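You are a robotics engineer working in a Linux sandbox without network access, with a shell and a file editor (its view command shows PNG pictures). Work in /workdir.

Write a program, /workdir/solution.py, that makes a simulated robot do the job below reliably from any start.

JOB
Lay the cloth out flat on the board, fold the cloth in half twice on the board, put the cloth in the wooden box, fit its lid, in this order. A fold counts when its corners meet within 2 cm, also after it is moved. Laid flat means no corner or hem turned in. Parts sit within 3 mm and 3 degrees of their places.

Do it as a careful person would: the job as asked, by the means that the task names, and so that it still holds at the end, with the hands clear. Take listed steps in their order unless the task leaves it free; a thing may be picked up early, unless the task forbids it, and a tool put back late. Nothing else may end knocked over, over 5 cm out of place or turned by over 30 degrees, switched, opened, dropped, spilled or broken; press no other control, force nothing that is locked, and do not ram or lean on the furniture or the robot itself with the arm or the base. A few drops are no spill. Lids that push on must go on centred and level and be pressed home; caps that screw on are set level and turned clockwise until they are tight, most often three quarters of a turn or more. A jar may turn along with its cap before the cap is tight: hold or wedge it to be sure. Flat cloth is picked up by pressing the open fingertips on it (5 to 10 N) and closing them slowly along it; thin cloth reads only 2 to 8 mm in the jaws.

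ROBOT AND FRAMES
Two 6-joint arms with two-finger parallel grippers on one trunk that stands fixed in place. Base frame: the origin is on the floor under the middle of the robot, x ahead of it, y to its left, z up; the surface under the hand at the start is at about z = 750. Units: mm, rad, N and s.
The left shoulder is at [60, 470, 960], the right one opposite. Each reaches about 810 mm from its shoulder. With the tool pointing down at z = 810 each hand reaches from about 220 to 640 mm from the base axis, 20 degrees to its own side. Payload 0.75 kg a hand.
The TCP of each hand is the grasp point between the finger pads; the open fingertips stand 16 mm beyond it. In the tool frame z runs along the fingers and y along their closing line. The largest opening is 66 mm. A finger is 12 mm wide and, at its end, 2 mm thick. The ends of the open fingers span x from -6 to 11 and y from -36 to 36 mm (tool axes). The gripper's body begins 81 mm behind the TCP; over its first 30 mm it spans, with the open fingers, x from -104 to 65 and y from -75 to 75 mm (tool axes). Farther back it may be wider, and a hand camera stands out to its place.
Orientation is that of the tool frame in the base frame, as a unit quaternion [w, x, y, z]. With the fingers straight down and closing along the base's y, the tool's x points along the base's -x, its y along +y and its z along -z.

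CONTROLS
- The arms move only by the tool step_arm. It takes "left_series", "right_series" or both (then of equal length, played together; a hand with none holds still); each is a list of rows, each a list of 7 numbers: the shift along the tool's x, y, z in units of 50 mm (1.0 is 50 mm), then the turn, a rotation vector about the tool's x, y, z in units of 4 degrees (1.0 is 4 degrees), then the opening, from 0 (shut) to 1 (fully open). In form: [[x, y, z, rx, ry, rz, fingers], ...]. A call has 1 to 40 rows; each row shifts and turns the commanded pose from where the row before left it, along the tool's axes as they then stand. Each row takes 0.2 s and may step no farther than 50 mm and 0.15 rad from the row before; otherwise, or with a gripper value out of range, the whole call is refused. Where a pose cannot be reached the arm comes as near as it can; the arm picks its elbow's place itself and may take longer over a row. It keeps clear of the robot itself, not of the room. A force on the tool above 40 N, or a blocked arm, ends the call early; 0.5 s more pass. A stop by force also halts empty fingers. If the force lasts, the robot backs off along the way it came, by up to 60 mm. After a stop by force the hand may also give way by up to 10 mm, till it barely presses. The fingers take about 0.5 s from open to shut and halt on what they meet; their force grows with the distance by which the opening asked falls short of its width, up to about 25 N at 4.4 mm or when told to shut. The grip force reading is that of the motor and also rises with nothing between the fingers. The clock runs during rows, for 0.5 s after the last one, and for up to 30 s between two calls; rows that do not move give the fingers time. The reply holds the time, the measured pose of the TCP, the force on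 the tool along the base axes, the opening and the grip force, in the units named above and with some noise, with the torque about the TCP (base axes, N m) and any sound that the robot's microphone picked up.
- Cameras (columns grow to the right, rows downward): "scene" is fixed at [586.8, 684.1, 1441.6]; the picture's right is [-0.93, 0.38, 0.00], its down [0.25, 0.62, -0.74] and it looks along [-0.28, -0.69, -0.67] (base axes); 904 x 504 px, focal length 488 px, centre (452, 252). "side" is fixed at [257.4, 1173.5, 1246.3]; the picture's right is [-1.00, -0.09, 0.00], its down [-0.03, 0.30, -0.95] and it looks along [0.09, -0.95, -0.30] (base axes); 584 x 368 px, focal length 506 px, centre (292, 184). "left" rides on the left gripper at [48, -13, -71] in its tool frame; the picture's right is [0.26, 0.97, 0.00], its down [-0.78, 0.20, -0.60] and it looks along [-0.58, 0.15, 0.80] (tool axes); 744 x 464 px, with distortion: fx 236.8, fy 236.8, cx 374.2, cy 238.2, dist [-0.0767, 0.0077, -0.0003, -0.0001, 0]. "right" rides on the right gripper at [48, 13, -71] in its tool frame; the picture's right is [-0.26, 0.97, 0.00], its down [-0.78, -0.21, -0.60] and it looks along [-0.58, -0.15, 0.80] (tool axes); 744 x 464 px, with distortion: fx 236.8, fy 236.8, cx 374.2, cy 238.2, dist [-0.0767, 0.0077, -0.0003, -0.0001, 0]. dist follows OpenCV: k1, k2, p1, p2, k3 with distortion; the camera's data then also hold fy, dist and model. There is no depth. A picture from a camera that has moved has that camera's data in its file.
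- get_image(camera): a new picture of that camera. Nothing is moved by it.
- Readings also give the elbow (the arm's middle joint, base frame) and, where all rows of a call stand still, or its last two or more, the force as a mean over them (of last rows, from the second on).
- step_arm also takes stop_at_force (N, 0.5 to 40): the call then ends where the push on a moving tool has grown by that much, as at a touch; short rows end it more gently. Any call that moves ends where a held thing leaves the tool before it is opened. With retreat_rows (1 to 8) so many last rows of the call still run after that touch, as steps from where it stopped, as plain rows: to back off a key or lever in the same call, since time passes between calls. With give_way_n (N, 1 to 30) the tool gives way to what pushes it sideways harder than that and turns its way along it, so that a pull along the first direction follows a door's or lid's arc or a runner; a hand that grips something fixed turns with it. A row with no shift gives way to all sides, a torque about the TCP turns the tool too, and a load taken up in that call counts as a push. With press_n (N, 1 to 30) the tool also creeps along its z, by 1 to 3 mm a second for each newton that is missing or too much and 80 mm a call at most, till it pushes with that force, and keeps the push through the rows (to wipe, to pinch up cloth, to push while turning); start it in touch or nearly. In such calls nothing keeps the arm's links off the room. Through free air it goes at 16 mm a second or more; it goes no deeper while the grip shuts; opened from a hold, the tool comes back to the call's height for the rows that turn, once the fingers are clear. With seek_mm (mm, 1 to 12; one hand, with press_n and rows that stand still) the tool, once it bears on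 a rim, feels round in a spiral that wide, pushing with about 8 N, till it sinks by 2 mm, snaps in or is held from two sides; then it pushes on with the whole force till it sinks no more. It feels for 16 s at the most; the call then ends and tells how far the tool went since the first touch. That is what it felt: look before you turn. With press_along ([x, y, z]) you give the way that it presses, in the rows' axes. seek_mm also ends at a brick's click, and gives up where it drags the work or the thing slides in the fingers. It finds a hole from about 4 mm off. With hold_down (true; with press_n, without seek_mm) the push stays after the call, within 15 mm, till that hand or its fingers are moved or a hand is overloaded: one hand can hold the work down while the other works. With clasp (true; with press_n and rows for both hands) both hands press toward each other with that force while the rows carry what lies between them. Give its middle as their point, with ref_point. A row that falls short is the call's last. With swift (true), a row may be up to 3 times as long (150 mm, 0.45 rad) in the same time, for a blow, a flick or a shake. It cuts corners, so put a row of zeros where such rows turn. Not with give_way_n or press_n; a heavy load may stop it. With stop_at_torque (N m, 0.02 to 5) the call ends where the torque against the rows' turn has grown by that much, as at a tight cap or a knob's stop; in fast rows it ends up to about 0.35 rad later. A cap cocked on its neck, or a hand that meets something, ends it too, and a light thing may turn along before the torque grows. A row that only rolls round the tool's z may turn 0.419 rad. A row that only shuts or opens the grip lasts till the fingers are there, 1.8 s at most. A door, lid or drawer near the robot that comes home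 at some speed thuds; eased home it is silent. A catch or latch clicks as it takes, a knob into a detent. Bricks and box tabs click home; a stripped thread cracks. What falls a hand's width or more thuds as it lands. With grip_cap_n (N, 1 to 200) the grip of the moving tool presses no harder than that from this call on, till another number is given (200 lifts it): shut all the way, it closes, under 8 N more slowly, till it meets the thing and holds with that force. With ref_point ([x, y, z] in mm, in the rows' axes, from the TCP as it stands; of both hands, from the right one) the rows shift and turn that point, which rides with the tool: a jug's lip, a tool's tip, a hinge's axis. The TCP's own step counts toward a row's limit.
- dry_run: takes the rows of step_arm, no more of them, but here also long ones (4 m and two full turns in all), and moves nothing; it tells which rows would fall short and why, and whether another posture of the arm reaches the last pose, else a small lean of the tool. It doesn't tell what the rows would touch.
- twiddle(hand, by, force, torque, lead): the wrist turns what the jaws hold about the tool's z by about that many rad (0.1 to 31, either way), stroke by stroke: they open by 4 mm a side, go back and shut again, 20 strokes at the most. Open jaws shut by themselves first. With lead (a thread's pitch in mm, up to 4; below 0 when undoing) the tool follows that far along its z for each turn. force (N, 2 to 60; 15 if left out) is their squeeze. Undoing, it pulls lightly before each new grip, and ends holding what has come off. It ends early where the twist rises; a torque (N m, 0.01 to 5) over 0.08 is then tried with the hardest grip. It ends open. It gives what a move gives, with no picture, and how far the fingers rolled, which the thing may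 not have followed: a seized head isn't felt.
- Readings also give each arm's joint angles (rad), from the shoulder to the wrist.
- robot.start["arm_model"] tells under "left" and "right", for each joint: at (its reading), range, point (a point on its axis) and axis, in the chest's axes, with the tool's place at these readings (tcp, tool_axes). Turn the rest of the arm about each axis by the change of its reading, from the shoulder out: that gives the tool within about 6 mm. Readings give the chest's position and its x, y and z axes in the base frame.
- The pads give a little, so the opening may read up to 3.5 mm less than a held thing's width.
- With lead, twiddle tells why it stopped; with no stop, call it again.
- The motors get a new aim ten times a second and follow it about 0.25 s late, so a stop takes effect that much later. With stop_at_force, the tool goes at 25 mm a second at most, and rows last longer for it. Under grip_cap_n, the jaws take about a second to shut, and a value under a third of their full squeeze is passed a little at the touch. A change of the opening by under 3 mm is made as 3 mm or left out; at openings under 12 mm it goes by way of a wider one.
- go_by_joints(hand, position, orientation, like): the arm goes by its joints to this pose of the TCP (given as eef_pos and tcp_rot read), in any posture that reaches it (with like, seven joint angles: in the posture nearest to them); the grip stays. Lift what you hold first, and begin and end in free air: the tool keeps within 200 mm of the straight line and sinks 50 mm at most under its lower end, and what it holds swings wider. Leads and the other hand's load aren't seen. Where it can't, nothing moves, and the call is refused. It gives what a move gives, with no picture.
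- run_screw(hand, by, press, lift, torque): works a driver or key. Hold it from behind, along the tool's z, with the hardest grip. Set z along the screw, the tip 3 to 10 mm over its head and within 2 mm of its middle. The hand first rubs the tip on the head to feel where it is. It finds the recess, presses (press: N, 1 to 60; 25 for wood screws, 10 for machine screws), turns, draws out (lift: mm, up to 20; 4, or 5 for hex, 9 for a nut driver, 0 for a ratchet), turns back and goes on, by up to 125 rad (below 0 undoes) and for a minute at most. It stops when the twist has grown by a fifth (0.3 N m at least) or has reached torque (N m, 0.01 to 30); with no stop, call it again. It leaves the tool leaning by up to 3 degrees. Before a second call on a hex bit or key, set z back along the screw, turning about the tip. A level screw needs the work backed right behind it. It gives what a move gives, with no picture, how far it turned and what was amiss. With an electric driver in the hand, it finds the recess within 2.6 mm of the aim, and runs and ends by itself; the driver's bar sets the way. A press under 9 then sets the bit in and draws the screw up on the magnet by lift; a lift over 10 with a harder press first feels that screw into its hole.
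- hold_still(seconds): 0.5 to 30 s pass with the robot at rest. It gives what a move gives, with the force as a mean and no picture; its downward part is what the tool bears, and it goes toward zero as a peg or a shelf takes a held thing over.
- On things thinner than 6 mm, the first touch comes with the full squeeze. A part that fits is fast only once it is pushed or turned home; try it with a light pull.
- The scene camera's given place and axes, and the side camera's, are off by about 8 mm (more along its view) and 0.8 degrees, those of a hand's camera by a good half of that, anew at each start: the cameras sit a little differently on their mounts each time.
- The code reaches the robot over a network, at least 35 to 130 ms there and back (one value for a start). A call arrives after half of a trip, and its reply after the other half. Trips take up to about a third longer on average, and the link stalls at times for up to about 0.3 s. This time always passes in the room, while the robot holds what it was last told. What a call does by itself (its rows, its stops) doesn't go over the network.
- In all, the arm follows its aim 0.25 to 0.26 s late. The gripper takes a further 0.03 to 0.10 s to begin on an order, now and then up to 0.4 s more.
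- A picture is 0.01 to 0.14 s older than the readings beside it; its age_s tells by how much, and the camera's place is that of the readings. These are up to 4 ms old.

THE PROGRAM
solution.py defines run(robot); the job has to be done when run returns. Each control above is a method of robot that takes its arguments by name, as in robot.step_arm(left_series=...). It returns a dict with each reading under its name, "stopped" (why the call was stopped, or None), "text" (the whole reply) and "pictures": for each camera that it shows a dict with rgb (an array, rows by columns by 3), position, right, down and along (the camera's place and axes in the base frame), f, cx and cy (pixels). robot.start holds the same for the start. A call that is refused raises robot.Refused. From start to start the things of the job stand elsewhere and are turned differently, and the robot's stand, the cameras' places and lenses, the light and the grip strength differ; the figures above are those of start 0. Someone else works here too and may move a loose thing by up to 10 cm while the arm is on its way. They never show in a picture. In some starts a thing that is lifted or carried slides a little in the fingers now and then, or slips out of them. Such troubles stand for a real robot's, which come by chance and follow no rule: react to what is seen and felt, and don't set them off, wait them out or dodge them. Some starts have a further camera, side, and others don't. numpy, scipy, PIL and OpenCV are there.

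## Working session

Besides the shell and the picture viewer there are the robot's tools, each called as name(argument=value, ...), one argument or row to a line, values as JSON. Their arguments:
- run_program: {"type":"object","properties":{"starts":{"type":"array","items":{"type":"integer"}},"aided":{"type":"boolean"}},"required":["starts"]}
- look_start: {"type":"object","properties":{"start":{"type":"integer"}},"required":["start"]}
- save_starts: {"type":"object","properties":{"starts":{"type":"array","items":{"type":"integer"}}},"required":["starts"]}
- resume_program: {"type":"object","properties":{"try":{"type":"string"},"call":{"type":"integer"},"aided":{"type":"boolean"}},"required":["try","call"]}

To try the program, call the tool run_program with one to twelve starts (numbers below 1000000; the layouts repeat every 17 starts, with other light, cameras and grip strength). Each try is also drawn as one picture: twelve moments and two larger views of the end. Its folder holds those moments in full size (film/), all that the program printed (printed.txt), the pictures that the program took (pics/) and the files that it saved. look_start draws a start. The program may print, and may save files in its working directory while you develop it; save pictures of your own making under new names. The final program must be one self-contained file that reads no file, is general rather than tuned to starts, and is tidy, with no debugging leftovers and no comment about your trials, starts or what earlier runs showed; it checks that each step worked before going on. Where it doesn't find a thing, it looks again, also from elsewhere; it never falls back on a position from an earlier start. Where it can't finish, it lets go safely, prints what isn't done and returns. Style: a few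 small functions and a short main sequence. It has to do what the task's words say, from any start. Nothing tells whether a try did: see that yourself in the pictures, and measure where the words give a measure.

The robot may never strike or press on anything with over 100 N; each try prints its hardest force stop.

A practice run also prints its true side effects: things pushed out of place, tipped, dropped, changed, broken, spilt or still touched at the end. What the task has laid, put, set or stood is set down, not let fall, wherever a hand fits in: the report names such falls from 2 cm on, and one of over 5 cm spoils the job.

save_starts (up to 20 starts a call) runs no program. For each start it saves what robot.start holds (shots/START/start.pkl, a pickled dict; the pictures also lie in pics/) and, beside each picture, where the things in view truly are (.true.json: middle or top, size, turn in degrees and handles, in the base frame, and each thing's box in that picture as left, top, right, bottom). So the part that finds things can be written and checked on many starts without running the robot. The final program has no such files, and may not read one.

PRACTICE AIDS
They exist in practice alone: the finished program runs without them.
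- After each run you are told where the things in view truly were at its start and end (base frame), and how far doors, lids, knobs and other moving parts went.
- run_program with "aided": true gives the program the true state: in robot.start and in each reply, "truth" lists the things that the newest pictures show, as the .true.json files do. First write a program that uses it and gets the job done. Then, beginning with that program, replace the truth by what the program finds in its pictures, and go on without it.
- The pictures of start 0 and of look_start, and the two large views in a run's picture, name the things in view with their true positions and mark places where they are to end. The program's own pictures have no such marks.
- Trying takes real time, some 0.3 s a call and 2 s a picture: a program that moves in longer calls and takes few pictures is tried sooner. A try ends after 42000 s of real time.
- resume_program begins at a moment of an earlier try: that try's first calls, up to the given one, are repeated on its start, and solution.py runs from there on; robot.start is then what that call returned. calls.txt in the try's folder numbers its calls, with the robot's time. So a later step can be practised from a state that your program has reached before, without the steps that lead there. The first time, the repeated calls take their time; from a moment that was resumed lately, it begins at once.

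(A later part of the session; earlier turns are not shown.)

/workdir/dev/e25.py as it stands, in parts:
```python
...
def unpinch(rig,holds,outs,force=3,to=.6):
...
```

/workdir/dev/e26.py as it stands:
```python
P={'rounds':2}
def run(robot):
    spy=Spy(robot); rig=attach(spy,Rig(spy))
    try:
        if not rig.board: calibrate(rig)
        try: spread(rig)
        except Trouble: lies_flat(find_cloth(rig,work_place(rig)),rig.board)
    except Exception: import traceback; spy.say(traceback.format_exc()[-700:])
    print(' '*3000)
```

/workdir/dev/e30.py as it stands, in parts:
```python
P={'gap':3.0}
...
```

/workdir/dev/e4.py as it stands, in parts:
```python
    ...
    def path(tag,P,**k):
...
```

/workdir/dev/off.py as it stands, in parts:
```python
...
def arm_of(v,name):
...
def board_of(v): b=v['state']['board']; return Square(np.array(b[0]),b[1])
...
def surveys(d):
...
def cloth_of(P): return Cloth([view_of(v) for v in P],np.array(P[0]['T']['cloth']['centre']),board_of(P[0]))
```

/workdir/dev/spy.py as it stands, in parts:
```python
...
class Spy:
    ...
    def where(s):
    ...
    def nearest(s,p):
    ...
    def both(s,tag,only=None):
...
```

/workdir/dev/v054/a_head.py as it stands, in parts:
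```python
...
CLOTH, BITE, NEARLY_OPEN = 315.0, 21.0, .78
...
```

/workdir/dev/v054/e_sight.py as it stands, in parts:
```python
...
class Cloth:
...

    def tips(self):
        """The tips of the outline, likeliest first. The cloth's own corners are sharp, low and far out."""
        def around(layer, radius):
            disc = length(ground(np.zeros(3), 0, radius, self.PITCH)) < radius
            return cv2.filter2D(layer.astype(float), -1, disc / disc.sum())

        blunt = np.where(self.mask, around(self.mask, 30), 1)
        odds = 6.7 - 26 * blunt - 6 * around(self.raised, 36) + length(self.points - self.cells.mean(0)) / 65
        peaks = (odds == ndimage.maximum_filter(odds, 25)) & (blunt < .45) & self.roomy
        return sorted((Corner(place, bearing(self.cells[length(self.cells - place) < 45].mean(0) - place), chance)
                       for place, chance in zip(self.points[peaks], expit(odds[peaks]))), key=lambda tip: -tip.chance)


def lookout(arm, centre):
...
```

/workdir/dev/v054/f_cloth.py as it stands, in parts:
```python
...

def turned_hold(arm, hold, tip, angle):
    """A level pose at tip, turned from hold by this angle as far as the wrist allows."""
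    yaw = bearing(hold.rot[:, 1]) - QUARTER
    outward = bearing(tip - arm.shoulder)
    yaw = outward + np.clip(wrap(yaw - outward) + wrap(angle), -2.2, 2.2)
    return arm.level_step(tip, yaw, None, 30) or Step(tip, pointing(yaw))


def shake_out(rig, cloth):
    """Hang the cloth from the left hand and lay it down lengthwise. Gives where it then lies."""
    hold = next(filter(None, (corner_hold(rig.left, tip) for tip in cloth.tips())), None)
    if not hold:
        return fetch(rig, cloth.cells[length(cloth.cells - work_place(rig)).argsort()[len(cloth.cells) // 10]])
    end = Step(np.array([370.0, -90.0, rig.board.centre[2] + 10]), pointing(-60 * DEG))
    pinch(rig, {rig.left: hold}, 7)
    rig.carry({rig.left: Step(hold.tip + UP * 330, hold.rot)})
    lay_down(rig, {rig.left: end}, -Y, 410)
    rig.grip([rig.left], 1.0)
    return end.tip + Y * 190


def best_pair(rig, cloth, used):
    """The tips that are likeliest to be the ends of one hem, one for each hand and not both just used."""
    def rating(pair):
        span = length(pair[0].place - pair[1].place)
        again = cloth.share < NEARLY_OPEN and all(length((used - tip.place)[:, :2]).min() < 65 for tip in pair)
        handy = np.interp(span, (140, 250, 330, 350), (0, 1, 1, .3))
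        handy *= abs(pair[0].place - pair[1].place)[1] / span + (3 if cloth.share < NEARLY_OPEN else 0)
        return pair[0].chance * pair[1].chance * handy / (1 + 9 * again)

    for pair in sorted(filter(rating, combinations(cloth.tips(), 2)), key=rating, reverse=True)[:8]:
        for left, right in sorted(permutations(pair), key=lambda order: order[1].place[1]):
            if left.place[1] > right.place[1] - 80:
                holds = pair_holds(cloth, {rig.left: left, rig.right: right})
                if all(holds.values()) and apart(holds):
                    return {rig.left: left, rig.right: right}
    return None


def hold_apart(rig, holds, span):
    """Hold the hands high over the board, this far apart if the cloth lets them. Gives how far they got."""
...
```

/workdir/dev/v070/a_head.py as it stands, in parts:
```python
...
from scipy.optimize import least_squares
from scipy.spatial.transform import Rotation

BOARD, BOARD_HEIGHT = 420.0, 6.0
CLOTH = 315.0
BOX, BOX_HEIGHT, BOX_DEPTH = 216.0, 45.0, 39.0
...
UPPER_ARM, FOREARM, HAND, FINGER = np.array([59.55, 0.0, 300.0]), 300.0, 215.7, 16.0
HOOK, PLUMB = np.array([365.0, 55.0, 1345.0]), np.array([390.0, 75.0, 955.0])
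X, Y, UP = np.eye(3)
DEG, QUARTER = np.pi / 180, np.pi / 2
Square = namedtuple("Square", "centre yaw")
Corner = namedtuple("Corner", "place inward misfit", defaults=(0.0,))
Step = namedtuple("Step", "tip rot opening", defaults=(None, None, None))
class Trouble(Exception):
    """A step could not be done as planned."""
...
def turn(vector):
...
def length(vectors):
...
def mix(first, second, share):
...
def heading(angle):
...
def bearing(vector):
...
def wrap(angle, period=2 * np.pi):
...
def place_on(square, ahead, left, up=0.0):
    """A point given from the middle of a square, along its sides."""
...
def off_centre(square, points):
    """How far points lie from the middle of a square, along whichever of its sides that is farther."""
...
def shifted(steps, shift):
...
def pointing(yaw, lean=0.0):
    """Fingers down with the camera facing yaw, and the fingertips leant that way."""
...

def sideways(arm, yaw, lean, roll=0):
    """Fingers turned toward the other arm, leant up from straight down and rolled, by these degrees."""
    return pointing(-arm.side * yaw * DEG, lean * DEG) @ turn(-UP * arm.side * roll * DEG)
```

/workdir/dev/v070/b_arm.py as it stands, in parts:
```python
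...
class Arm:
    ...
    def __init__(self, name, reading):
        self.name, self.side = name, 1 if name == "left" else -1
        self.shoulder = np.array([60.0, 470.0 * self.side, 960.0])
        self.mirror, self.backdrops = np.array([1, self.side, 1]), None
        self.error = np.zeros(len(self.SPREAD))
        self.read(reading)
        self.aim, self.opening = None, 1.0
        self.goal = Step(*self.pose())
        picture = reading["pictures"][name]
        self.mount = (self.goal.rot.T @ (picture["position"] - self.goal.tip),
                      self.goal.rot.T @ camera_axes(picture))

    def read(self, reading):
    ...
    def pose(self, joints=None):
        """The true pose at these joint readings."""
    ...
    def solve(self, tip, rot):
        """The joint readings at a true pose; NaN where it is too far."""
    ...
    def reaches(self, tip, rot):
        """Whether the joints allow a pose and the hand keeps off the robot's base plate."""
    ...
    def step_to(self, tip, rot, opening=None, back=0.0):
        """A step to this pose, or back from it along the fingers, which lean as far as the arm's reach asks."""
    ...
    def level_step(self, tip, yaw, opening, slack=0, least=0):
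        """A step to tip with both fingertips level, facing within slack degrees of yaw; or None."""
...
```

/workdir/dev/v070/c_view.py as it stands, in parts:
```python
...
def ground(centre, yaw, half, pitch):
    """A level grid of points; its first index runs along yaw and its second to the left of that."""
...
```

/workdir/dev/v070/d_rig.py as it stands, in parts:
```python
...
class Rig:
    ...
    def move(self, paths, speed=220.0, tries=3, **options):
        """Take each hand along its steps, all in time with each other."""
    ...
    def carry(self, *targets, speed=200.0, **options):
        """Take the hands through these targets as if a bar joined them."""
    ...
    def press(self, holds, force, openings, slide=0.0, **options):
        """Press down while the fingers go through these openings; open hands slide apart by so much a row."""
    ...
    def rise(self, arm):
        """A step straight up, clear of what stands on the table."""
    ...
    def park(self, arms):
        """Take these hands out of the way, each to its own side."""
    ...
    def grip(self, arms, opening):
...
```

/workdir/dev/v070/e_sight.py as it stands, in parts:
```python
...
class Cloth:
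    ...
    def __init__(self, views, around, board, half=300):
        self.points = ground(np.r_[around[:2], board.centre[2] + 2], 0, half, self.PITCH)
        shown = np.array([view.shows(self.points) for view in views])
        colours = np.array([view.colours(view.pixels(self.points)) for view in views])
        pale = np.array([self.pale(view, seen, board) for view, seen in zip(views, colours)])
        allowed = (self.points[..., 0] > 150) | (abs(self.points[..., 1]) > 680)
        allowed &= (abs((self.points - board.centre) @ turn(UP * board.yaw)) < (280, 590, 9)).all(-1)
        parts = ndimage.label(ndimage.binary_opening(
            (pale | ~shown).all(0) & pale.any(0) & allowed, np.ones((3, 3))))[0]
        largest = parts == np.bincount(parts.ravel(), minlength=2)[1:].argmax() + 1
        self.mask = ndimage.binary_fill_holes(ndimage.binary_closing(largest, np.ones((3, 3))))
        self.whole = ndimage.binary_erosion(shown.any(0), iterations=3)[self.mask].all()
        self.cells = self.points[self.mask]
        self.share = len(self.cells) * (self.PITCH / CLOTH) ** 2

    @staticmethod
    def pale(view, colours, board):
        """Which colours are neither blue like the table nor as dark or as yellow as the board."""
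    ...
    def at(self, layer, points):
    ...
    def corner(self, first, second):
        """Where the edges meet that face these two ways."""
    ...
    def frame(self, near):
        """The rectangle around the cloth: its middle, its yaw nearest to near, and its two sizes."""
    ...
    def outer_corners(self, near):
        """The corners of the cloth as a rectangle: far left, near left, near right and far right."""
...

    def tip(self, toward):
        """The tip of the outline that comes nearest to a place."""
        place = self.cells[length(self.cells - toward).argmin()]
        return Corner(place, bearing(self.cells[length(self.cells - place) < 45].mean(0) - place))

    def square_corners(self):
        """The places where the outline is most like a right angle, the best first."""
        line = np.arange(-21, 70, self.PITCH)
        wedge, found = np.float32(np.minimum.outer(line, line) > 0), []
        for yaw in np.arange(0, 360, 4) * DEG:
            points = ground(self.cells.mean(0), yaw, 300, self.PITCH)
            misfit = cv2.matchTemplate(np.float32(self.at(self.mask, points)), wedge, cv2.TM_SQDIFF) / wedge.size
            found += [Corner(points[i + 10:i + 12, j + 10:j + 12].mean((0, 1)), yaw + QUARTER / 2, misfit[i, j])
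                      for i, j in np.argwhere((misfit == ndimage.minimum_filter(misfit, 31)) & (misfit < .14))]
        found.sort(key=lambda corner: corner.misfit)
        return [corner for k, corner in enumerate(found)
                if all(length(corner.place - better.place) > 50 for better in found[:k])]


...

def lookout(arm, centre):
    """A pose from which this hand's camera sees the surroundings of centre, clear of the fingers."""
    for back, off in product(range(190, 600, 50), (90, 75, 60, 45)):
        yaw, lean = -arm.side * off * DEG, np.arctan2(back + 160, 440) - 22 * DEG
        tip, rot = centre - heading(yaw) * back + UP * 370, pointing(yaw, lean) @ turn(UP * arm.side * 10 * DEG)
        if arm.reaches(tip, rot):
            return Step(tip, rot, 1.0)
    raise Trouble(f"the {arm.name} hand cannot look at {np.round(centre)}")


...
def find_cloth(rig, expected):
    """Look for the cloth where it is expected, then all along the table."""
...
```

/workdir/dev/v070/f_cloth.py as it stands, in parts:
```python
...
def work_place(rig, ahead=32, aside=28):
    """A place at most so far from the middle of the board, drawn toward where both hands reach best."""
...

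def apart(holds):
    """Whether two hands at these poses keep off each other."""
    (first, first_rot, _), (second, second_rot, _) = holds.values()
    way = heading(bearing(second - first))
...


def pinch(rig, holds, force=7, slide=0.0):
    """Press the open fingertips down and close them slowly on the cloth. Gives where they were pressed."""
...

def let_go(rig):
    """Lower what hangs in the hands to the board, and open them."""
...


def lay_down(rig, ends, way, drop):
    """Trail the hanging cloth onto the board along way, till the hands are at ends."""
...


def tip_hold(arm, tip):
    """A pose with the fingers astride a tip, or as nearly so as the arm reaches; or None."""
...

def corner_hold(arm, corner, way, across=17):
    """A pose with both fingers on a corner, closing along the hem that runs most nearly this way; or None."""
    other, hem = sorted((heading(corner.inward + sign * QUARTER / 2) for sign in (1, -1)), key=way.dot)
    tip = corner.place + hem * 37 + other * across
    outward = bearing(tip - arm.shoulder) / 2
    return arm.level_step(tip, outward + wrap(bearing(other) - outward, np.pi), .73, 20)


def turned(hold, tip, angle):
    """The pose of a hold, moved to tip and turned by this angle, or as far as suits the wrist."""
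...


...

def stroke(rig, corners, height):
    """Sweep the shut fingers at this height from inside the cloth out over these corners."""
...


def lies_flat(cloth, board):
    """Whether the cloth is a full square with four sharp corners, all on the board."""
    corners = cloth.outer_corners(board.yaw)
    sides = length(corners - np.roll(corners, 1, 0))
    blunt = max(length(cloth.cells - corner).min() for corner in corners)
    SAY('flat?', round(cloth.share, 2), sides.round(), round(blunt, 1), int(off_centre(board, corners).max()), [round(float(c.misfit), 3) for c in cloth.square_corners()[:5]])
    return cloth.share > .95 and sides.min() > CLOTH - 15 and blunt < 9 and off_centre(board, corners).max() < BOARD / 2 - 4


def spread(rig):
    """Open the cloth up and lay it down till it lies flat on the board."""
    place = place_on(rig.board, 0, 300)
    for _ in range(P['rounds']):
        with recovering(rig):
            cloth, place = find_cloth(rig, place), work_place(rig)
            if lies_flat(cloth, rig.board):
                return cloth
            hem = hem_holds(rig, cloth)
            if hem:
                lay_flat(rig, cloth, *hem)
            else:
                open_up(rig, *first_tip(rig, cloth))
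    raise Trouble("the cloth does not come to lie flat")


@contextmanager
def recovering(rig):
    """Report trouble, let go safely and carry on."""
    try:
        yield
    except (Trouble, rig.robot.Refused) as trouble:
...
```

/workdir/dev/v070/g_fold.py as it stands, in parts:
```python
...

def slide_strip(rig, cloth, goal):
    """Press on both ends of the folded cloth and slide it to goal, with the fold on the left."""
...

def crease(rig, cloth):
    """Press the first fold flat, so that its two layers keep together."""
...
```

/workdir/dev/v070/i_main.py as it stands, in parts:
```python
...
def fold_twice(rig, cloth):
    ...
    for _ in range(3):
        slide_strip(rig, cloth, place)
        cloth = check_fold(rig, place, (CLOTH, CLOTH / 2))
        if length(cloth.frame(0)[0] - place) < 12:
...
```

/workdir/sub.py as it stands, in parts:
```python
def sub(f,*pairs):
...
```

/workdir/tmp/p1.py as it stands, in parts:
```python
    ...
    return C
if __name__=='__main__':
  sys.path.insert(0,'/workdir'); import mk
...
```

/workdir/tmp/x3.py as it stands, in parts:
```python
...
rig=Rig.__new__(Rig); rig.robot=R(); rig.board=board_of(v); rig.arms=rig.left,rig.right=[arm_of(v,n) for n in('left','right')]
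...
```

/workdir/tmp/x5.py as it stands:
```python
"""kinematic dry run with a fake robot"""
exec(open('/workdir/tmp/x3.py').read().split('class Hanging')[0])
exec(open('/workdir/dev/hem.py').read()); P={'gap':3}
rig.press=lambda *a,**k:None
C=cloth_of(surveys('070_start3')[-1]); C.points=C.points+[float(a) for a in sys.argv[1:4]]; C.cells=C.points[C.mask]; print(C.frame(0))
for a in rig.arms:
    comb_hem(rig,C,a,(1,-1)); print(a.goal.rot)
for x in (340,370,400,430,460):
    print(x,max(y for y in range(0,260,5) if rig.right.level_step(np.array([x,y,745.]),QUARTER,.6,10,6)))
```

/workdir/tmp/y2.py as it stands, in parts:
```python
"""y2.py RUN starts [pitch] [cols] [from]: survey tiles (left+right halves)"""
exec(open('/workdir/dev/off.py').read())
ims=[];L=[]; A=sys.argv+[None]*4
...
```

```bash
cd /workdir && cat sub.py && cat > /tmp/ed.py <<'EOF'
import sys; sys.path.insert(0,'/workdir')
from sub import sub
sub('src/a_head.py',
 'HOOK, PLUMB = np.array([365.0, 55.0, 1345.0]), np.array([390.0, 75.0, 955.0])\n','',
 'CLOTH = 315.0','CLOTH, NEARLY_OPEN = 315.0, .78',
 'from scipy.spatial.transform import Rotation\n','from scipy.spatial.transform import Rotation\nfrom scipy.special import expit\n',
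 '"place inward misfit", defaults=(0.0,)','"place inward merit", defaults=(1.0,)')
s=open('src/a_head.py').read(); open('src/a_head.py','w').write(s[:s.index('def sideways')])
sub('src/b_arm.py','        self.mirror, self.backdrops = np.array([1, self.side, 1]), None\n','')
sub('src/e_sight.py',
 '''        self.share = len(self.cells) * (self.PITCH / CLOTH) ** 2
''','''        self.share = len(self.cells) * (self.PITCH / CLOTH) ** 2
        self.roomy = (self.points - board.centre) @ heading(board.yaw + QUARTER) > 10 - BOARD / 2
        self.raised = pale.any(0) & ~pale.all(0) & shown.all(0)
''',
 ('    def tip(self, toward)','    def square_corners'),'''    def tips(self):
        """The tips of the outline, likeliest first. The cloth's own corners are sharp, low and far out."""
        def around(layer, radius):
            disc = length(ground(np.zeros(3), 0, radius, self.PITCH)) < radius
            return cv2.filter2D(layer.astype(float), -1, disc / disc.sum())

        blunt = np.where(self.mask, around(self.mask, 30), 1)
        odds = 6.7 - 26 * blunt - 6 * around(self.raised, 36) + length(self.points - self.cells.mean(0)) / 65
        peaks = (odds == ndimage.maximum_filter(odds, 25)) & (blunt < .45) & self.roomy
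        return sorted((Corner(place, bearing(self.cells[length(self.cells - place) < 45].mean(0) - place), chance)
                       for place, chance in zip(self.points[peaks], expit(odds[peaks]))), key=lambda tip: -tip.merit)

''',
 'yaw + QUARTER / 2, misfit[i, j])','yaw + QUARTER / 2, 1 - misfit[i, j])',
 '(misfit < .14)]','(misfit < .07)]',
 'found.sort(key=lambda corner: corner.misfit)','found.sort(key=lambda corner: -corner.merit)',
 ('class Hanging','def lookout'),'')
sub('src/f_cloth.py',
 'def apart(holds)','''def open_place(rig):
    """A place for the open cloth where the hands have room on both sides of it."""
    return np.array([388.0, max(rig.board.centre[1] + 65, 0), rig.board.centre[2]])


def apart(holds)''',
 ('def let_go','def lay_down'),'''def unpinch(rig, holds, slide=0.0):
    """Open the fingers while they press down, which draws the pinched ridge flat."""
    rig.press(holds, 3, [0.0] * 6 + [*np.linspace(.2, .6, 7)], slide)


def let_go(rig):
    """Lower what hangs in the hands to the board, and open them."""
    loaded = {arm: arm.goal for arm in rig.arms if arm.holding}
    if any(step.tip[2] > rig.board.centre[2] + 65 for step in loaded.values()):
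        middle = np.mean([step.tip for step in loaded.values()], 0)
        ends = {arm: Step(work_place(rig) + np.clip(step.tip - middle, -140, 140) * (X + Y), step.rot)
                for arm, step in loaded.items()}
        with suppress(Trouble):
            rig.park([arm for arm in rig.arms if arm not in loaded])
            rig.carry({arm: rig.rise(arm) for arm in loaded}, shifted(ends, UP * 150), shifted(ends, UP * 20))
    rig.grip(rig.arms, 1.0)


def slide_cloth(rig, start, goal):
    """Press on the cloth with both hands, and slide it from the middle and yaw of start to those of goal."""
    def ends(share, up):
        centre, yaw = start.centre + shift * min(share * 2.5, 1), mix(start.yaw, goal.yaw, share)
        return {arm: Step(centre + turn(UP * yaw) @ [0, arm.side * 112, up], pointing(yaw + facing, lean * DEG))
                for arm, facing, lean in zip(rig.arms, (-QUARTER, 0), (5, 20))}

    shift = goal.centre - start.centre
    shift += shift * min(18 / length(shift), 1)
    rig.move({arm: [arm.step_to(*step[:2], 1.0)] for arm, step in ends(0, 110).items()})
    rig.carry(ends(0, 16), speed=130)
    rig.press(ends(0, 0), 6, [1.0] * 10)
    rig.carry(*(ends(share, 2) for share in (.2, .4, .6, .8, 1)), speed=60, press_n=6)


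''',
 'tip = corner.place + hem * 37 + other * across','tip = corner.place + hem * 32 + other * 17',
 'way, across=17):','way):',
 'np.pi), .73, 20)','np.pi), .68, 20)',
 ('def turned(','def stroke'),'''def turned_hold(arm, hold, tip, angle):
    """A level pose at tip, turned from hold by this angle as far as the wrist allows."""
    yaw = bearing(hold.rot[:, 1]) - QUARTER
    outward = bearing(tip - arm.shoulder)
    yaw = outward + np.clip(wrap(yaw - outward) + wrap(angle), -2.2, 2.2)
    return arm.level_step(tip, yaw, None, 30) or Step(tip, pointing(yaw))


def fetch(rig, place):
    """Bring the cloth from a place on the right back to the board. Gives where it then lies."""
    holds = {rig.right: rig.right.level_step(place, bearing(place - rig.right.shoulder), .7, 40)}
    pinch(rig, holds, 8)
    rig.carry(shifted(holds, UP * 350))
    let_go(rig)
    return work_place(rig)


def shake_out(rig, cloth):
    """Hang the cloth from the left hand and lay it down lengthwise. Gives where it then lies."""
    hold = next(filter(None, (tip_hold(rig.left, tip) for tip in cloth.tips())), None)
    if not hold:
        return fetch(rig, cloth.cells[length(cloth.cells - work_place(rig)).argsort()[len(cloth.cells) // 10]])
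    end = Step(np.array([370.0, -90.0, rig.board.centre[2] + 10]), pointing(-60 * DEG))
    pinch(rig, {rig.left: hold})
    rig.carry({rig.left: Step(hold.tip + UP * 330, hold.rot)})
    lay_down(rig, {rig.left: end}, -Y, 410)
    SAY('DO shake')
    rig.grip([rig.left], 1.0)
    return end.tip + Y * 190


def best_pair(rig, cloth, used):
    """The tips that are likeliest to be the ends of one hem, one for each hand and not both just used."""
    def rating(pair):
        span = length(pair[0].place - pair[1].place)
        again = all(length((used - tip.place)[:, :2]).min() < 65 for tip in pair)
        handy = np.interp(span, (140, 250, 330, 350), (0, 1, 1, .3))
        handy *= abs(pair[0].place - pair[1].place)[1] / span + 3
        return pair[0].merit * pair[1].merit * handy / (1 + 9 * again)

    for pair in sorted(filter(rating, combinations(cloth.tips(), 2)), key=rating, reverse=True)[:8]:
        for left, right in sorted(permutations(pair), key=lambda order: order[1].place[1]):
            holds = {rig.left: tip_hold(rig.left, left), rig.right: tip_hold(rig.right, right)}
            if left.place[1] > right.place[1] - 80 and all(holds.values()) and apart(holds):
                return {rig.left: left, rig.right: right}
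    return None


def draw_taut(rig, holds, span):
    """Draw the hands apart, high over the table, till the cloth holds them back. Gives its length between them."""
    for span in np.arange(min(span - 12, 260), 440, 18):
        rig.carry({arm: Step(open_place(rig) + Y * arm.side * span / 2 + UP * 330, hold.rot)
                   for arm, hold in holds.items()})
        reached = length(rig.left.pose()[0] - rig.right.pose()[0])
        if reached < span - 12:
            break
    return reached - 13


def stretch_out(rig, cloth, pair):
    """Hang the cloth by two tips, draw it taut and lay it down. Gives where it then lies."""
    def ends(span):
        middle = open_place(rig) + way * 137 + Y * max(span / 2 - 190, 0) + UP * 8
        return {arm: turned_hold(arm, hold, middle + Y * arm.side * span / 2,
                                 bearing(-way - Y * arm.side) - pair[arm].inward) for arm, hold in holds.items()}

    holds = {arm: tip_hold(arm, tip) for arm, tip in pair.items()}
    left, right = (hold.tip for hold in holds.values())
    way = X * np.sign(np.cross(left - right, cloth.cells.mean(0) - right)[2])
    pinch(rig, holds)
    rig.carry(shifted(holds, UP * 200))
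    span = draw_taut(rig, ends(CLOTH - 25), length(left - right))
    lay_down(rig, ends(span), way, np.interp(span, (300, 400), (285, 215)))
    SAY('DO stretch', int(span), [arm.width for arm in holds], int(way[0]))
    rig.grip(holds, 1.0)
    return open_place(rig)


def hem_holds(rig, cloth):
    """Holds on both ends of one hem that lies uncovered, and the length that it lacks; or None."""
    def rating(pair):
        return -sum(corner.merit + .02 * abs(np.cos(corner.inward)) for corner in pair)

    for left, right in sorted(permutations(cloth.square_corners(), 2), key=rating):
        hem = left.place - right.place
        way, angles = hem / length(hem), wrap(np.array([right.inward, left.inward + np.pi]) - bearing(hem))
        if 265 < length(hem) < 335 and way[1] > .5 and angles.prod() < 0 and abs(abs(angles) - .8).max() < .45:
            holds = {rig.left: corner_hold(rig.left, left, -way), rig.right: corner_hold(rig.right, right, way)}
            if all(holds.values()) and apart(holds):
                return holds, CLOTH - length(hem)
    return None


def lay_flat(rig, cloth, holds, lack):
    """Hang the cloth by both ends of a hem and trail it onto the board. Gives where it then lies."""
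    hem = holds[rig.left].tip - holds[rig.right].tip
    way, across, _ = turn(UP * rig.board.yaw).T
    way = way * np.sign(np.cross(hem, cloth.cells.mean(0) - holds[rig.right].tip)[2])
    pinch(rig, holds, slide=-2.0)
    span = length(rig.left.goal.tip - rig.right.goal.tip) + lack - 6
    SAY('DO lay', [(a.width, rig.robot.nearest(a.goal.tip)[:2]) for a in holds], round(lack), round(span), int(way[0] > 0))
    ends = {arm: turned_hold(arm, hold, work_place(rig) - X * 6 + way * 138 + across * arm.side * span / 2 + UP * 8,
                             bearing(across) - bearing(hem)) for arm, hold in holds.items()}
    rig.carry(shifted(holds, UP * 200 + (cloth.cells.mean(0) - holds[rig.right].tip - hem / 2) / 2))
    lay_down(rig, ends, way, 285)
    unpinch(rig, ends, 4.0)
    return work_place(rig)


def comb_hem(rig, cloth, arm, ends):
    """Lift the middle of a side hem, and draw its ends through the nearly shut fingers of the hand on that side."""
    def held(along, up):
        return holder.step_to(middle - out * 22 + way * end * along + UP * up, pointing(bearing(out), 40 * DEG))

    def jaws(along, inside, up, roll, opening):
        rot = pointing(bearing(-out), 54 * DEG) @ turn(-UP * (90 + (90 - roll) * end) * DEG * arm.side)
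        lower = middle - out * inside + way * end * along + UP * up
        return arm.step_to(lower + rot[:, 1] * np.sign(rot[2, 1]) * opening * 33, rot, opening)

    holder, (middle, yaw, _) = rig.arms[arm is rig.left], cloth.frame(0)
    way, out = heading(yaw), heading(yaw + arm.side * QUARTER)
    middle = middle + out * cloth.at(cloth.mask, middle + np.arange(220)[:, None] * out).sum()
    hold = {holder: holder.level_step(middle - out * 19, bearing(out), .66, 10, 6)}
    pinch(rig, hold)
    SAY('DO comb', arm.name[0], ends, holder.width)
    for end in ends:
        rig.move({holder: [held(0, 58)]})
        rig.move({arm: [jaws(10, -40, up, 50, .8) for up in (100, 25)]})
        rig.move({arm: [jaws(10, -25, 6, 50, .8), Step(), jaws(10, 34, 5, 50, .8)]}, 80)
        rig.move({arm: [jaws(30, 40, 12, 65, .55), jaws(50, 44, 16, 80, .2)], holder: [held(0, 46), held(0, 34)]}, 60)
        rig.move({arm: [Step(opening=.045), Step(), Step()]}, grip_cap_n=200)
        rig.robot.both(('bit', arm.width, arm.squeeze), [arm])
        if arm.squeeze < 8:
            rig.move({holder: [held(-back, 25) for back in (5, 15, 25)],
                      arm: [jaws(along, 46, 14, 90, .045) for along in (80, 125, 165)]}, 60)
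        rig.move({arm: [Step(opening=.5), arm.step_to(arm.goal.tip + out * 86 + UP * 70, arm.goal.rot)]})
    rig.move({holder: [Step(hold[holder].tip + UP * 10, hold[holder].rot)]}, 100)
    unpinch(rig, hold)


def turned_in(cloth):
    """For each outer corner of the open cloth, whether it is blunt or one of its hems is short."""
    corners = cloth.outer_corners(0)
    short = length(corners - np.roll(corners, 1, 0)) < CLOTH - 15
    return (length(cloth.cells - corners[:, None]).min(1) > 9) | short | np.roll(short, -1)


def comb_corners(rig, cloth):
    """Comb out the corners that are turned in. Gives the cloth as it then lies."""
    flawed = turned_in(cloth)
    middle, yaw, _ = cloth.frame(0)
    goal = open_place(rig) if flawed[2:].any() else open_place(rig) * (X + UP) + Y * min(middle[1], 0)
    if flawed.any() and (length(goal - middle) > 30 or abs(yaw) > 12 * DEG):
        slide_cloth(rig, Square(middle, yaw), Square(goal, 0))
        SAY('DO slide', middle.round(), goal.round())
        cloth = find_cloth(rig, goal)
    for arm, far_and_near in ((rig.right, flawed[:1:-1]), (rig.left, flawed[:2])):
        if far_and_near.any():
            with recovering(rig):
                comb_hem(rig, cloth, arm, np.array([1, -1])[far_and_near])
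            cloth = find_cloth(rig, goal)
            rig.robot.t and lies_flat(cloth, rig.board)
    return cloth


''',
 ('def lies_flat','@contextmanager'),'''def lies_flat(cloth, board):
    """Whether the cloth is a full square with four sharp corners, all on the board."""
    corners = cloth.outer_corners(0)
    SAY('flat?', round(cloth.share, 2), *([length(corners - np.roll(corners, 1, 0)).round(), length(cloth.cells - corners[:, None]).min(1).round(), int(off_centre(board, corners).max()), [round(float(1 - c.merit), 3) for c in cloth.square_corners()[:5]]] if cloth.share > .7 else []))
    return cloth.share > .95 and not turned_in(cloth).any() and off_centre(board, corners).max() < BOARD / 2 - 4


def spread(rig):
    """Shake, stretch and comb the cloth till it lies flat on the board."""
    place, used, shares = place_on(rig.board, 0, 300), np.zeros((1, 3)), []
    for _ in range(P['rounds']):
        with recovering(rig):
            cloth = find_cloth(rig, place)
            if lies_flat(cloth, rig.board):
                return cloth
            if rig.robot.t > P.get('until', 9999): break
            place, shares = cloth.cells.mean(0), [*shares, cloth.share]
            if cloth.share > NEARLY_OPEN:
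                cloth = comb_corners(rig, cloth)
            stuck = len(shares) > 4 and max(shares[-3:]) < min(max(shares[:-3]) + .05, NEARLY_OPEN)
            hem, pair = hem_holds(rig, cloth), best_pair(rig, cloth, used)
            if stuck or np.ptp(cloth.cells, axis=0).max() < 240 or not (hem or pair):
                place, shares = shake_out(rig, cloth), []
            else:
                place = lay_flat(rig, cloth, *hem) if hem else stretch_out(rig, cloth, pair)
        used = np.array([arm.goal.tip for arm in rig.arms])
    raise Trouble("the cloth does not come to lie flat")


''')
EOF
python3 /tmp/ed.py && cat tmp/x5.py pw pq pc tmp/y2.py dev/off.py
```

```text
def sub(f,*pairs):
    p='/workdir/'+f; s=open(p).read()
    for a,b in zip(pairs[::2],pairs[1::2]):
        if isinstance(a,tuple):
            i=s.index(a[0]); j=s.index(a[1],i) if a[1] else len(s); s=s[:i]+b+s[j:]
        else:
            assert s.count(a)==1,(f,a,s.count(a)); s=s.replace(a,b)
    open(p,'w').write(s)Traceback (most recent call last):
  File "/tmp/ed.py", line 10, in <module>
    sub('src/e_sight.py',
    ~~~^^^^^^^^^^^^^^^^^^
     '''        self.share = len(self.cells) * (self.PITCH / CLOTH) ** 2
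     ^^^^^^^^^^^^^^^^^^^^^^^^^^^^^^^^^^^^^^^^^^^^^^^^^^^^^^^^^^^^^^^^^^^
    ...<19 lines>...
     'found.sort(key=lambda corner: corner.misfit)','found.sort(key=lambda corner: -corner.merit)',
     ^^^^^^^^^^^^^^^^^^^^^^^^^^^^^^^^^^^^^^^^^^^^^^^^^^^^^^^^^^^^^^^^^^^^^^^^^^^^^^^^^^^^^^^^^^^^^^
     ('class Hanging','def lookout'),'')
     ^^^^^^^^^^^^^^^^^^^^^^^^^^^^^^^^^^^
  File "/workdir/sub.py", line 7, in sub
    assert s.count(a)==1,(f,a,s.count(a)); s=s.replace(a,b)
           ^^^^^^^^^^^^^
AssertionError: ('src/e_sight.py', '(misfit < .14)]', 0)
```

```bash
cd /workdir && python3 - <<'EOF'
s=open('/tmp/ed.py').read()
i=s.index("sub('src/a_head.py'"); j=s.index("sub('src/e_sight.py'")
s=s[:i]+s[j:]
s=s.replace("'(misfit < .14)]','(misfit < .07)]'","'(misfit < .14)','(misfit < .07)'")
exec(s)
EOF
cat tmp/x5.py; echo ------; cat pw; echo -----; cat pq; echo -----; cat pc; echo -----; cat tmp/y2.py; echo ----; cat dev/off.py
```

```text
"""kinematic dry run with a fake robot"""
exec(open('/workdir/tmp/x3.py').read().split('class Hanging')[0])
exec(open('/workdir/dev/hem.py').read()); P={'gap':3}
rig.press=lambda *a,**k:None
C=cloth_of(surveys('070_start3')[-1]); C.points=C.points+[float(a) for a in sys.argv[1:4]]; C.cells=C.points[C.mask]; print(C.frame(0))
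for a in rig.arms:
    comb_hem(rig,C,a,(1,-1)); print(a.goal.rot)
for x in (340,370,400,430,460):
    print(x,max(y for y in range(0,260,5) if rig.right.level_step(np.array([x,y,745.]),QUARTER,.6,10,6)))
------
#!/bin/bash
# pw RUN [starts...] compact printed without truth
r=$1; shift; for d in $( [ $# = 0 ] && ls -d runs/${r}_* || for s in $@; do echo runs/${r}_start$s; done ); do echo -n "== ${d##*start}: "; sed -E 's/ t=[0-9.]+ real=[0-9]+//; s/ \[\[-?[0-9]+, -?[0-9]+, [0-9]+\], .*(open=[0-9.]+).*/ \1/; /flat/!s/ open=.*//; s/([0-9])\. /\1 /g; s/([0-9])\.\]/\1]/g; s/\[ +/[/g' $d/printed.txt | grep -vE "${SKIP:-^#[0-9]+ (at|level|laid)$}" | tr -s ' ' | tr '\n' ' ' | cut -c1-${W:-1500}; echo; done
-----
#!/bin/bash
# pq RUN [regex]: printed lines without the cloth's truth
for d in $(ls -d runs/$1_* | sort -V); do echo "== ${d#*start}"; sed -E 's/ \[\[-?[0-9]+, .*open.*//; s/ t=\S+ real=[0-9]+//; s/\.0\b//g; s/array//g; s/np.float64//g; s/  +/ /g; s/\[ /[/g' $d/printed.txt | grep -v "^ *$" | grep -E "${2:-.}" | cut -c1-${3:-170}; done
-----
#!/bin/bash
# pc DIR [width]: printed with the cloth's truth, compact
sed -E 's/ t=\S+ real=[0-9]+//; s/array//g; s/np.float64//g; s/\.0?([], )])/\1/g; s/, /,/g; s/  +/ /g' runs/$1/printed.txt | grep -v '^ *$' | grep -E "${3:-.}" | cut -c1-${2:-200}
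-----
"""y2.py RUN starts [pitch] [cols] [from]: survey tiles (left+right halves)"""
exec(open('/workdir/dev/off.py').read())
ims=[];L=[]; A=sys.argv+[None]*4
for s in A[2].split(','):
    last=None
    for P in surveys(f'{A[1]}_start{s}'):
        c=corners_of(P[0]); same=last is not None and abs(c-last).max()<1.5; last=c
        if P[1]['n']<int(A[5] or 0): continue
        if same and ims: ims.pop(); L.pop()
        a,b=(top(v,200,float(A[3] or 1.7),mark=False) for v in P); h=a.shape[1]//2; a[:,:h]=b[:,:h]
        ims.append(np.ascontiguousarray(a[::-1,::-1])); L.append(f"{s} #{P[1]['n']} {P[0]['T']['cloth']['lies_open']}")
tiles(ims,int(A[4] or 8),L,1)
----
"""offline helpers: load src + rebuild views"""
import sys,glob,pickle; sys.path.insert(0,'/workdir')
import mk
from mont import mont
exec(''.join(open(f).read() for f in sorted(glob.glob('/workdir/src/*.py'))))
np.set_printoptions(precision=1,suppress=True,linewidth=200)
def arm_of(v,name):
    a=Arm.__new__(Arm); a.name=name; a.side=1 if name=='left' else -1; a.shoulder=np.array([60.,470*a.side,960]); s=v['state']
    a.error=np.array(s['err'][name]); a.mount=tuple(np.array(m) for m in s['mount'][name]); a.joints=v['q'][name]; a.width=v['w'][name]; return a
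def pic_of(v):
    p=dict(v['pic']); p['rgb']=cv2.imdecode(p['rgb'],1); return developed(p)
def view_of(v):
    p=pic_of(v)
    if v['cam']=='scene':
        e=np.array(v['state']['scene']); return View(p,p['position']+e[:3],turn(e[3:])@camera_axes(p))
    return arm_of(v,v['cam']).view(p)
def board_of(v): b=v['state']['board']; return Square(np.array(b[0]),b[1])
def corners_of(v):
    T=v['T']; return np.array(T['cloth']['own_corners'])+board_of(v).centre-np.array(T['board']['top'])
def bgr(c): return np.ascontiguousarray(np.clip(c,0,255).astype(np.uint8)[...,::-1])
def tiles(ims,cols,labels=None,k=1,out='/workdir/tmp/a.png'):
    ims=[cv2.resize(i,None,fx=k,fy=k,interpolation=cv2.INTER_AREA if k<1 else cv2.INTER_LINEAR) for i in ims]
    if labels:
        for i,l in zip(ims,labels): cv2.putText(i,str(l),(3,14),0,.45,(0,255,255),1,cv2.LINE_AA)
    while len(ims)%cols: ims.append(ims[0]*0)
    cv2.imwrite(out,np.vstack([np.hstack(ims[i:i+cols]) for i in range(0,len(ims),cols)]))
def top(v,half=190,pitch=.8,cen=None,mark=True):
    V=view_of(v); c=corners_of(v); B=board_of(v)
    if cen is None: cen=np.array(v['T']['cloth']['centre'])+B.centre-v['T']['board']['top']; cen[2]=B.centre[2]+2
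    im=bgr(V.colours(V.pixels(ground(cen,0,half,pitch))))
    for i,p in enumerate(c):
        q=((p-cen)[:2]+half)/pitch
        if mark: cv2.circle(im,(int(q[1]),int(q[0])),2,(255,0,0),-1); cv2.putText(im,str(i),(int(q[1])+3,int(q[0])-3),0,.4,(0,200,0),1)
    return im
def show(C,v,half=220,p=1.2):
    B=board_of(v); cen=C.cells.mean(0); im=top(v,half,p,cen); f=lambda x:tuple(int(k) for k in (((x-cen)[:2]+half)/p)[::-1])
    for x in C.points[C.mask&~ndimage.binary_erosion(C.mask)]: cv2.circle(im,f(x),0,(0,255,0),-1)
    for c in C.tips()[:7]: cv2.line(im,f(c.place),f(c.place+heading(c.inward)*25),(0,0,255),1); cv2.putText(im,f'{c.chance:.2f}'[1:],f(c.place+heading(c.inward)*25),0,.45,(0,0,0),2)
    return im
def surveys(d):
    V=[v for v in mk.views(d) if v['where'].endswith('survey/look')]
    return list(zip(V[0::2],V[1::2]))
def cloth_of(P): return Cloth([view_of(v) for v in P],np.array(P[0]['T']['cloth']['centre']),board_of(P[0]))
```

```bash
cd /workdir && cat > dev/fake.py <<'EOF'
"""kinematic stand-in for the rig"""
exec(open('/workdir/dev/off.py').read())
import traceback
SAY=print
class Bot:
    Refused=KeyError; t=1
    def both(s,*a): pass
    def inspect(s,*a): pass
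    def say(s,*a): print(*a)
    def nearest(s,p): return np.zeros(3)
    def corners(s): return np.zeros((4,3))
class Fake(Rig):
    def __init__(s,v):
        s.robot=Bot(); s.arms=s.left,s.right=[arm_of(v,n) for n in('left','right')]; s.board=board_of(v)
        for a in s.arms: a.goal=Step(*a.pose()); a.opening=1.; a.squeeze=20; a.width=66; a.planned=a.aim=a.joints
    def move(s,paths,speed=220,tries=3,**k):
        for a,steps in paths.items():
            for st in steps:
                if st.opening is not None: a.opening=st.opening; a.squeeze=1
                if st.tip is not None:
                    if not a.reaches(*st[:2]): print('  UNREACHED',a.name,st.tip,traceback.extract_stack()[-2].name)
                    a.goal=st; a.joints=a.solve(*st[:2])
    def press(s,holds,force,openings,slide=0,**k):
        for a in holds: a.opening=openings[-1]; a.width=3.; a.squeeze=20
    def feel_board(s,arms): pass
EOF
cat > tmp/z1.py <<'EOF'
exec(open('/workdir/dev/fake.py').read())
P={'rounds':1}
for d in sys.argv[1:]:
    for S in surveys(d):
        rig=Fake(S[0]); C=cloth_of(S); print('--',d,S[0]['n'],S[0]['T']['cloth']['lies_open'])
        find_cloth=lambda *a:C
        try: spread(rig)
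        except Trouble: pass
EOF
time python3 tmp/z1.py 054_start3 054_start0 2>&1 | cut -c1-150 | head -90
```

```text
-- 054_start3 20 0.25
flat? 0.19
DO shake
-- 054_start3 35 0.4
flat? 0.4
DO stretch 408 [3.0, 3.0] 1
-- 054_start3 60 0.48
flat? 0.49
DO stretch 409 [3.0, 3.0] 1
-- 054_start3 79 0.89
flat? 0.9 [290. 285. 314. 292.] [ 1. 17.  1.  7.] 189 [0.005, 0.033, 0.034, 0.042]
DO slide [ 421. -114.  754.] [388.   0. 752.]
TROUBLE [3.0, 3.0]
the cloth is out of reach
flat? 0.9 [290. 285. 314. 292.] [ 1. 17.  1.  7.] 189 [0.005, 0.033, 0.034, 0.042]
DO comb l [ 1 -1] 3.0
TROUBLE [3.0, 3.0]
the left hand does not reach [587.  -6. 769.]
flat? 0.9 [290. 285. 314. 292.] [ 1. 17.  1.  7.] 189 [0.005, 0.033, 0.034, 0.042]
DO lay [(3.0, array([0., 0.])), (3.0, array([0., 0.]))] 0 244 0
-- 054_start3 88 0.91
flat? 0.91 [304. 287. 311. 291.] [ 4. 17.  0.  6.] 206 [0.02, 0.025, 0.029, 0.031]
DO slide [443. -96. 754.] [388.   0. 752.]
TROUBLE [3.0, 3.0]
the cloth is out of reach
flat? 0.91 [304. 287. 311. 291.] [ 4. 17.  0.  6.] 206 [0.02, 0.025, 0.029, 0.031]
DO comb l [ 1 -1] 3.0
TROUBLE [3.0, 3.0]
the left hand does not reach [571.  11. 769.]
flat? 0.91 [304. 287. 311. 291.] [ 4. 17.  0.  6.] 206 [0.02, 0.025, 0.029, 0.031]
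DO lay [(3.0, array([0., 0.])), (3.0, array([0., 0.]))] 26 256 1
-- 054_start3 106 0.63
flat? 0.61
DO lay [(3.0, array([0., 0.])), (3.0, array([0., 0.]))] 12 242 1
-- 054_start3 127 0.44
flat? 0.43
DO stretch 424 [3.0, 3.0] 1
-- 054_start3 145 0.75
flat? 0.73 [274. 284. 268. 273.] [6. 1. 0. 8.] 187 [0.009, 0.013, 0.044, 0.062]
DO lay [(3.0, array([0., 0.])), (3.0, array([0., 0.]))] 39 243 1
-- 054_start3 158 0.51
flat? 0.51
DO stretch 409 [3.0, 3.0] -1
-- 054_start3 178 0.66
flat? 0.67
DO stretch 409 [3.0, 3.0] -1
-- 054_start3 197 0.8
flat? 0.8 [266. 274. 295. 292.] [3. 9. 3. 1.] 196 [0.009, 0.017, 0.024, 0.034]
DO slide [426. -90. 754.] [388.   0. 752.]
TROUBLE [3.0, 3.0]
the cloth is out of reach
flat? 0.8 [266. 274. 295. 292.] [3. 9. 3. 1.] 196 [0.009, 0.017, 0.024, 0.034]
DO comb l [ 1 -1] 3.0
TROUBLE [3.0, 3.0]
the left hand does not reach [551. -18. 769.]
flat? 0.8 [266. 274. 295. 292.] [3. 9. 3. 1.] 196 [0.009, 0.017, 0.024, 0.034]
DO lay [(3.0, array([0., 0.])), (3.0, array([0., 0.]))] 6 240 0
-- 054_start3 206 0.81
flat? 0.82 [279. 280. 302. 287.] [ 6. 13.  3.  4.] 228 [0.006, 0.01, 0.026, 0.029]
DO slide [452. -75. 754.] [388.   0. 752.]
TROUBLE [3.0, 3.0]
the cloth is out of reach
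flat? 0.82 [279. 280. 302. 287.] [ 6. 13.  3.  4.] 228 [0.006, 0.01, 0.026, 0.029]
DO comb l [ 1 -1] 3.0
TROUBLE [3.0, 3.0]
the left hand does not reach [584.  -2. 769.]
flat? 0.82 [279. 280. 302. 287.] [ 6. 13.  3.  4.] 228 [0.006, 0.01, 0.026, 0.029]
DO lay [(3.0, array([0., 0.])), (3.0, array([0., 0.]))] 45 250 1
-- 054_start3 222 0.71
flat? 0.72 [285. 245. 280. 268.] [9. 9. 4. 2.] 197 [0.007, 0.01, 0.021]
DO lay [(3.0, array([0., 0.])), (3.0, array([0., 0.]))] 33 244 0
-- 054_start3 240 0.67
flat? 0.65
DO stretch 409 [3.0, 3.0] -1
-- 054_start3 258 0.58
flat? 0.55
DO stretch 409 [3.0, 3.0] 1
-- 054_start3 271 0.28
flat? 0.28
DO stretch 409 [3.0, 3.0] -1
-- 054_start3 294 0.6
flat? 0.61
DO lay [(3.0, array([0., 0.])), (3.0, array([0., 0.]))] 19 246 1
-- 054_start3 314 0.76
flat? 0.74 [260. 282. 292. 228.] [14.  4. 14.  6.] 189 [0.012, 0.021, 0.037, 0.054]
DO lay [(3.0, array([0., 0.])), (3.0, array([0., 0.]))] 7 242 0
-- 054_start3 335 0.27
flat? 0.3
DO stretch 422 [3.0, 3.0] -1
-- 054_start3 338 0.27
real	1m31.622s
user	1m30.851s
sys	0m0.203s
```

```bash
cd /workdir && cat > tmp/z2.py <<'EOF'
exec(open('/workdir/dev/fake.py').read())
SAY=lambda *a:0
S=surveys('075_start8')[-1]; C=cloth_of(S)
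def put(x,y,yaw,size=(305,305)):
    C.points=ground(np.array([x,y,C.points[0,0,2]]),0,300,2); C.mask=(abs((C.points-[x,y,0])@turn(UP*yaw*DEG))[...,:2]<np.array(size)/2).all(-1); C.cells=C.points[C.mask]; return C
if __name__=='__main__':
  for x in (360,388,415):
    for y in (-30,0,20,64):
      for yaw in (-10,0,10):
        o=[]
        for k in (0,1):
            rig=Fake(S[0])
            try: comb_hem(rig,put(x,y,yaw),rig.arms[k],(1,-1)); o.append('ok')
            except Trouble as t: o.append(str(t)[4:].replace('hand does not reach',''))
        print(x,y,yaw,o)
EOF
python3 tmp/z2.py
```

```text
360 -30 -10 ['left  [216. 104. 751.]', 'right  [ 218. -113.  751.]']
360 -30 0 ['left  [195.  77. 751.]', 'right  [ 195. -137.  751.]']
360 -30 10 ['left  [218.  53. 751.]', 'ok']
360 0 -10 ['left  [216. 134. 751.]', 'right  [218. -83. 751.]']
360 0 0 ['left  [195. 107. 751.]', 'right  [ 195. -107.  751.]']
360 0 10 ['left  [218.  83. 751.]', 'right  [ 216. -134.  751.]']
360 20 -10 ['ok', 'right  [218. -63. 751.]']
360 20 0 ['left  [195. 127. 751.]', 'right  [195. -87. 751.]']
360 20 10 ['left  [218. 103. 751.]', 'right  [ 216. -114.  751.]']
360 64 -10 ['cloth is out of reach', 'right  [218. -19. 751.]']
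360 64 0 ['cloth is out of reach', 'right  [195. -43. 751.]']
360 64 10 ['cloth is out of reach', 'right  [541. -12. 751.]']
388 -30 -10 ['left  [569.  46. 751.]', 'cloth is out of reach']
388 -30 0 ['left  [223.  77. 751.]', 'cloth is out of reach']
388 -30 10 ['left  [246.  53. 751.]', 'cloth is out of reach']
388 0 -10 ['left  [569.  76. 751.]', 'right  [246. -83. 751.]']
388 0 0 ['left  [223. 107. 751.]', 'right  [ 223. -107.  751.]']
388 0 10 ['left  [246.  83. 751.]', 'ok']
388 20 -10 ['ok', 'right  [246. -63. 751.]']
388 20 0 ['left  [223. 127. 751.]', 'right  [223. -87. 751.]']
388 20 10 ['left  [246. 103. 751.]', 'right  [569. -56. 751.]']
388 64 -10 ['cloth is out of reach', 'right  [246. -19. 751.]']
388 64 0 ['cloth is out of reach', 'right  [223. -43. 751.]']
388 64 10 ['cloth is out of reach', 'right  [569. -12. 751.]']
415 -30 -10 ['left  [557.  53. 751.]', 'cloth is out of reach']
415 -30 0 ['ok', 'cloth is out of reach']
415 -30 10 ['left  [234.  46. 751.]', 'cloth is out of reach']
415 0 -10 ['left  [596.  76. 751.]', 'right  [234. -76. 751.]']
415 0 0 ['ok', 'ok']
415 0 10 ['left  [234.  76. 751.]', 'right  [596. -76. 751.]']
415 20 -10 ['cloth is out of reach', 'right  [234. -56. 751.]']
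415 20 0 ['cloth is out of reach', 'ok']
415 20 10 ['cloth is out of reach', 'right  [596. -56. 751.]']
415 64 -10 ['cloth is out of reach', 'right  [234. -12. 751.]']
415 64 0 ['cloth is out of reach', 'ok']
415 64 10 ['cloth is out of reach', 'right  [557. -19. 751.]']
```

```bash
cd /workdir && python3 - <<'EOF'
from sub import sub
sub('src/f_cloth.py','''        rot = pointing(bearing(-out), 54 * DEG) @ turn(-UP * (90 + (90 - roll) * end) * DEG * arm.side)
''','''        rot = pointing(bearing(way * end * along / 330 - out), 54 * DEG)
        rot = rot @ turn(-UP * (90 + (90 - roll) * end) * DEG * arm.side)
''','[388.0,','[400.0,')
sub('tmp/z2.py','(360,388,415)','(375,400,425)','(-30,0,20,64)','(-30,-15,0,15,64)')
EOF
python3 tmp/z2.py | grep -v "'ok', 'ok'"
```

```text
375 -30 -10 ['ok', 'right  [ 194. -106.  751.]']
375 -30 10 ['left  [194.  46. 751.]', 'cloth is out of reach']
375 -15 -10 ['ok', 'right  [194. -91. 751.]']
375 -15 10 ['left  [194.  61. 751.]', 'ok']
375 0 -10 ['ok', 'right  [194. -76. 751.]']
375 0 10 ['left  [194.  76. 751.]', 'ok']
375 15 -10 ['ok', 'right  [194. -61. 751.]']
375 15 10 ['left  [194.  91. 751.]', 'ok']
375 64 -10 ['cloth is out of reach', 'right  [194. -12. 751.]']
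375 64 0 ['cloth is out of reach', 'ok']
375 64 10 ['cloth is out of reach', 'ok']
400 -30 -10 ['ok', 'cloth is out of reach']
400 -30 0 ['ok', 'cloth is out of reach']
400 -30 10 ['ok', 'cloth is out of reach']
400 -15 10 ['ok', 'cloth is out of reach']
400 64 -10 ['cloth is out of reach', 'ok']
400 64 0 ['cloth is out of reach', 'ok']
400 64 10 ['cloth is out of reach', 'ok']
425 -30 -10 ['ok', 'cloth is out of reach']
425 -30 0 ['ok', 'cloth is out of reach']
425 -30 10 ['ok', 'cloth is out of reach']
425 -15 -10 ['ok', 'cloth is out of reach']
425 -15 0 ['ok', 'cloth is out of reach']
425 -15 10 ['ok', 'cloth is out of reach']
425 0 0 ['ok', 'cloth is out of reach']
425 0 10 ['ok', 'cloth is out of reach']
425 15 -10 ['cloth is out of reach', 'ok']
425 15 0 ['cloth is out of reach', 'ok']
425 15 10 ['cloth is out of reach', 'ok']
425 64 -10 ['cloth is out of reach', 'ok']
425 64 0 ['cloth is out of reach', 'ok']
425 64 10 ['cloth is out of reach', 'right  [606. -12. 751.]']
```

```bash
cd /workdir && python3 - <<'EOF'
from sub import sub
sub('src/f_cloth.py','(5, 15, 25)','(5, 20, 35)','(80, 125, 165)','(80, 120, 155)','length(goal - middle) > 30','length(goal - middle) > 22','min(middle[1], 0)','min(middle[1], -5)')
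sub('src/g_fold.py',('def slide_strip','def crease'),'')
sub('src/i_main.py','''        slide_strip(rig, cloth, place)
''','''        middle, yaw, sizes = cloth.frame(0)
        slide_cloth(rig, Square(middle, yaw + QUARTER * (sizes[0] > sizes[1])), Square(place, QUARTER))
''')
EOF
sed -i "s/^P=.*/P={'rounds':14,'until':480}/" dev/e26.py; ./mk.py dev/e26.py
```

```text
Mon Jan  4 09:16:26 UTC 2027
```

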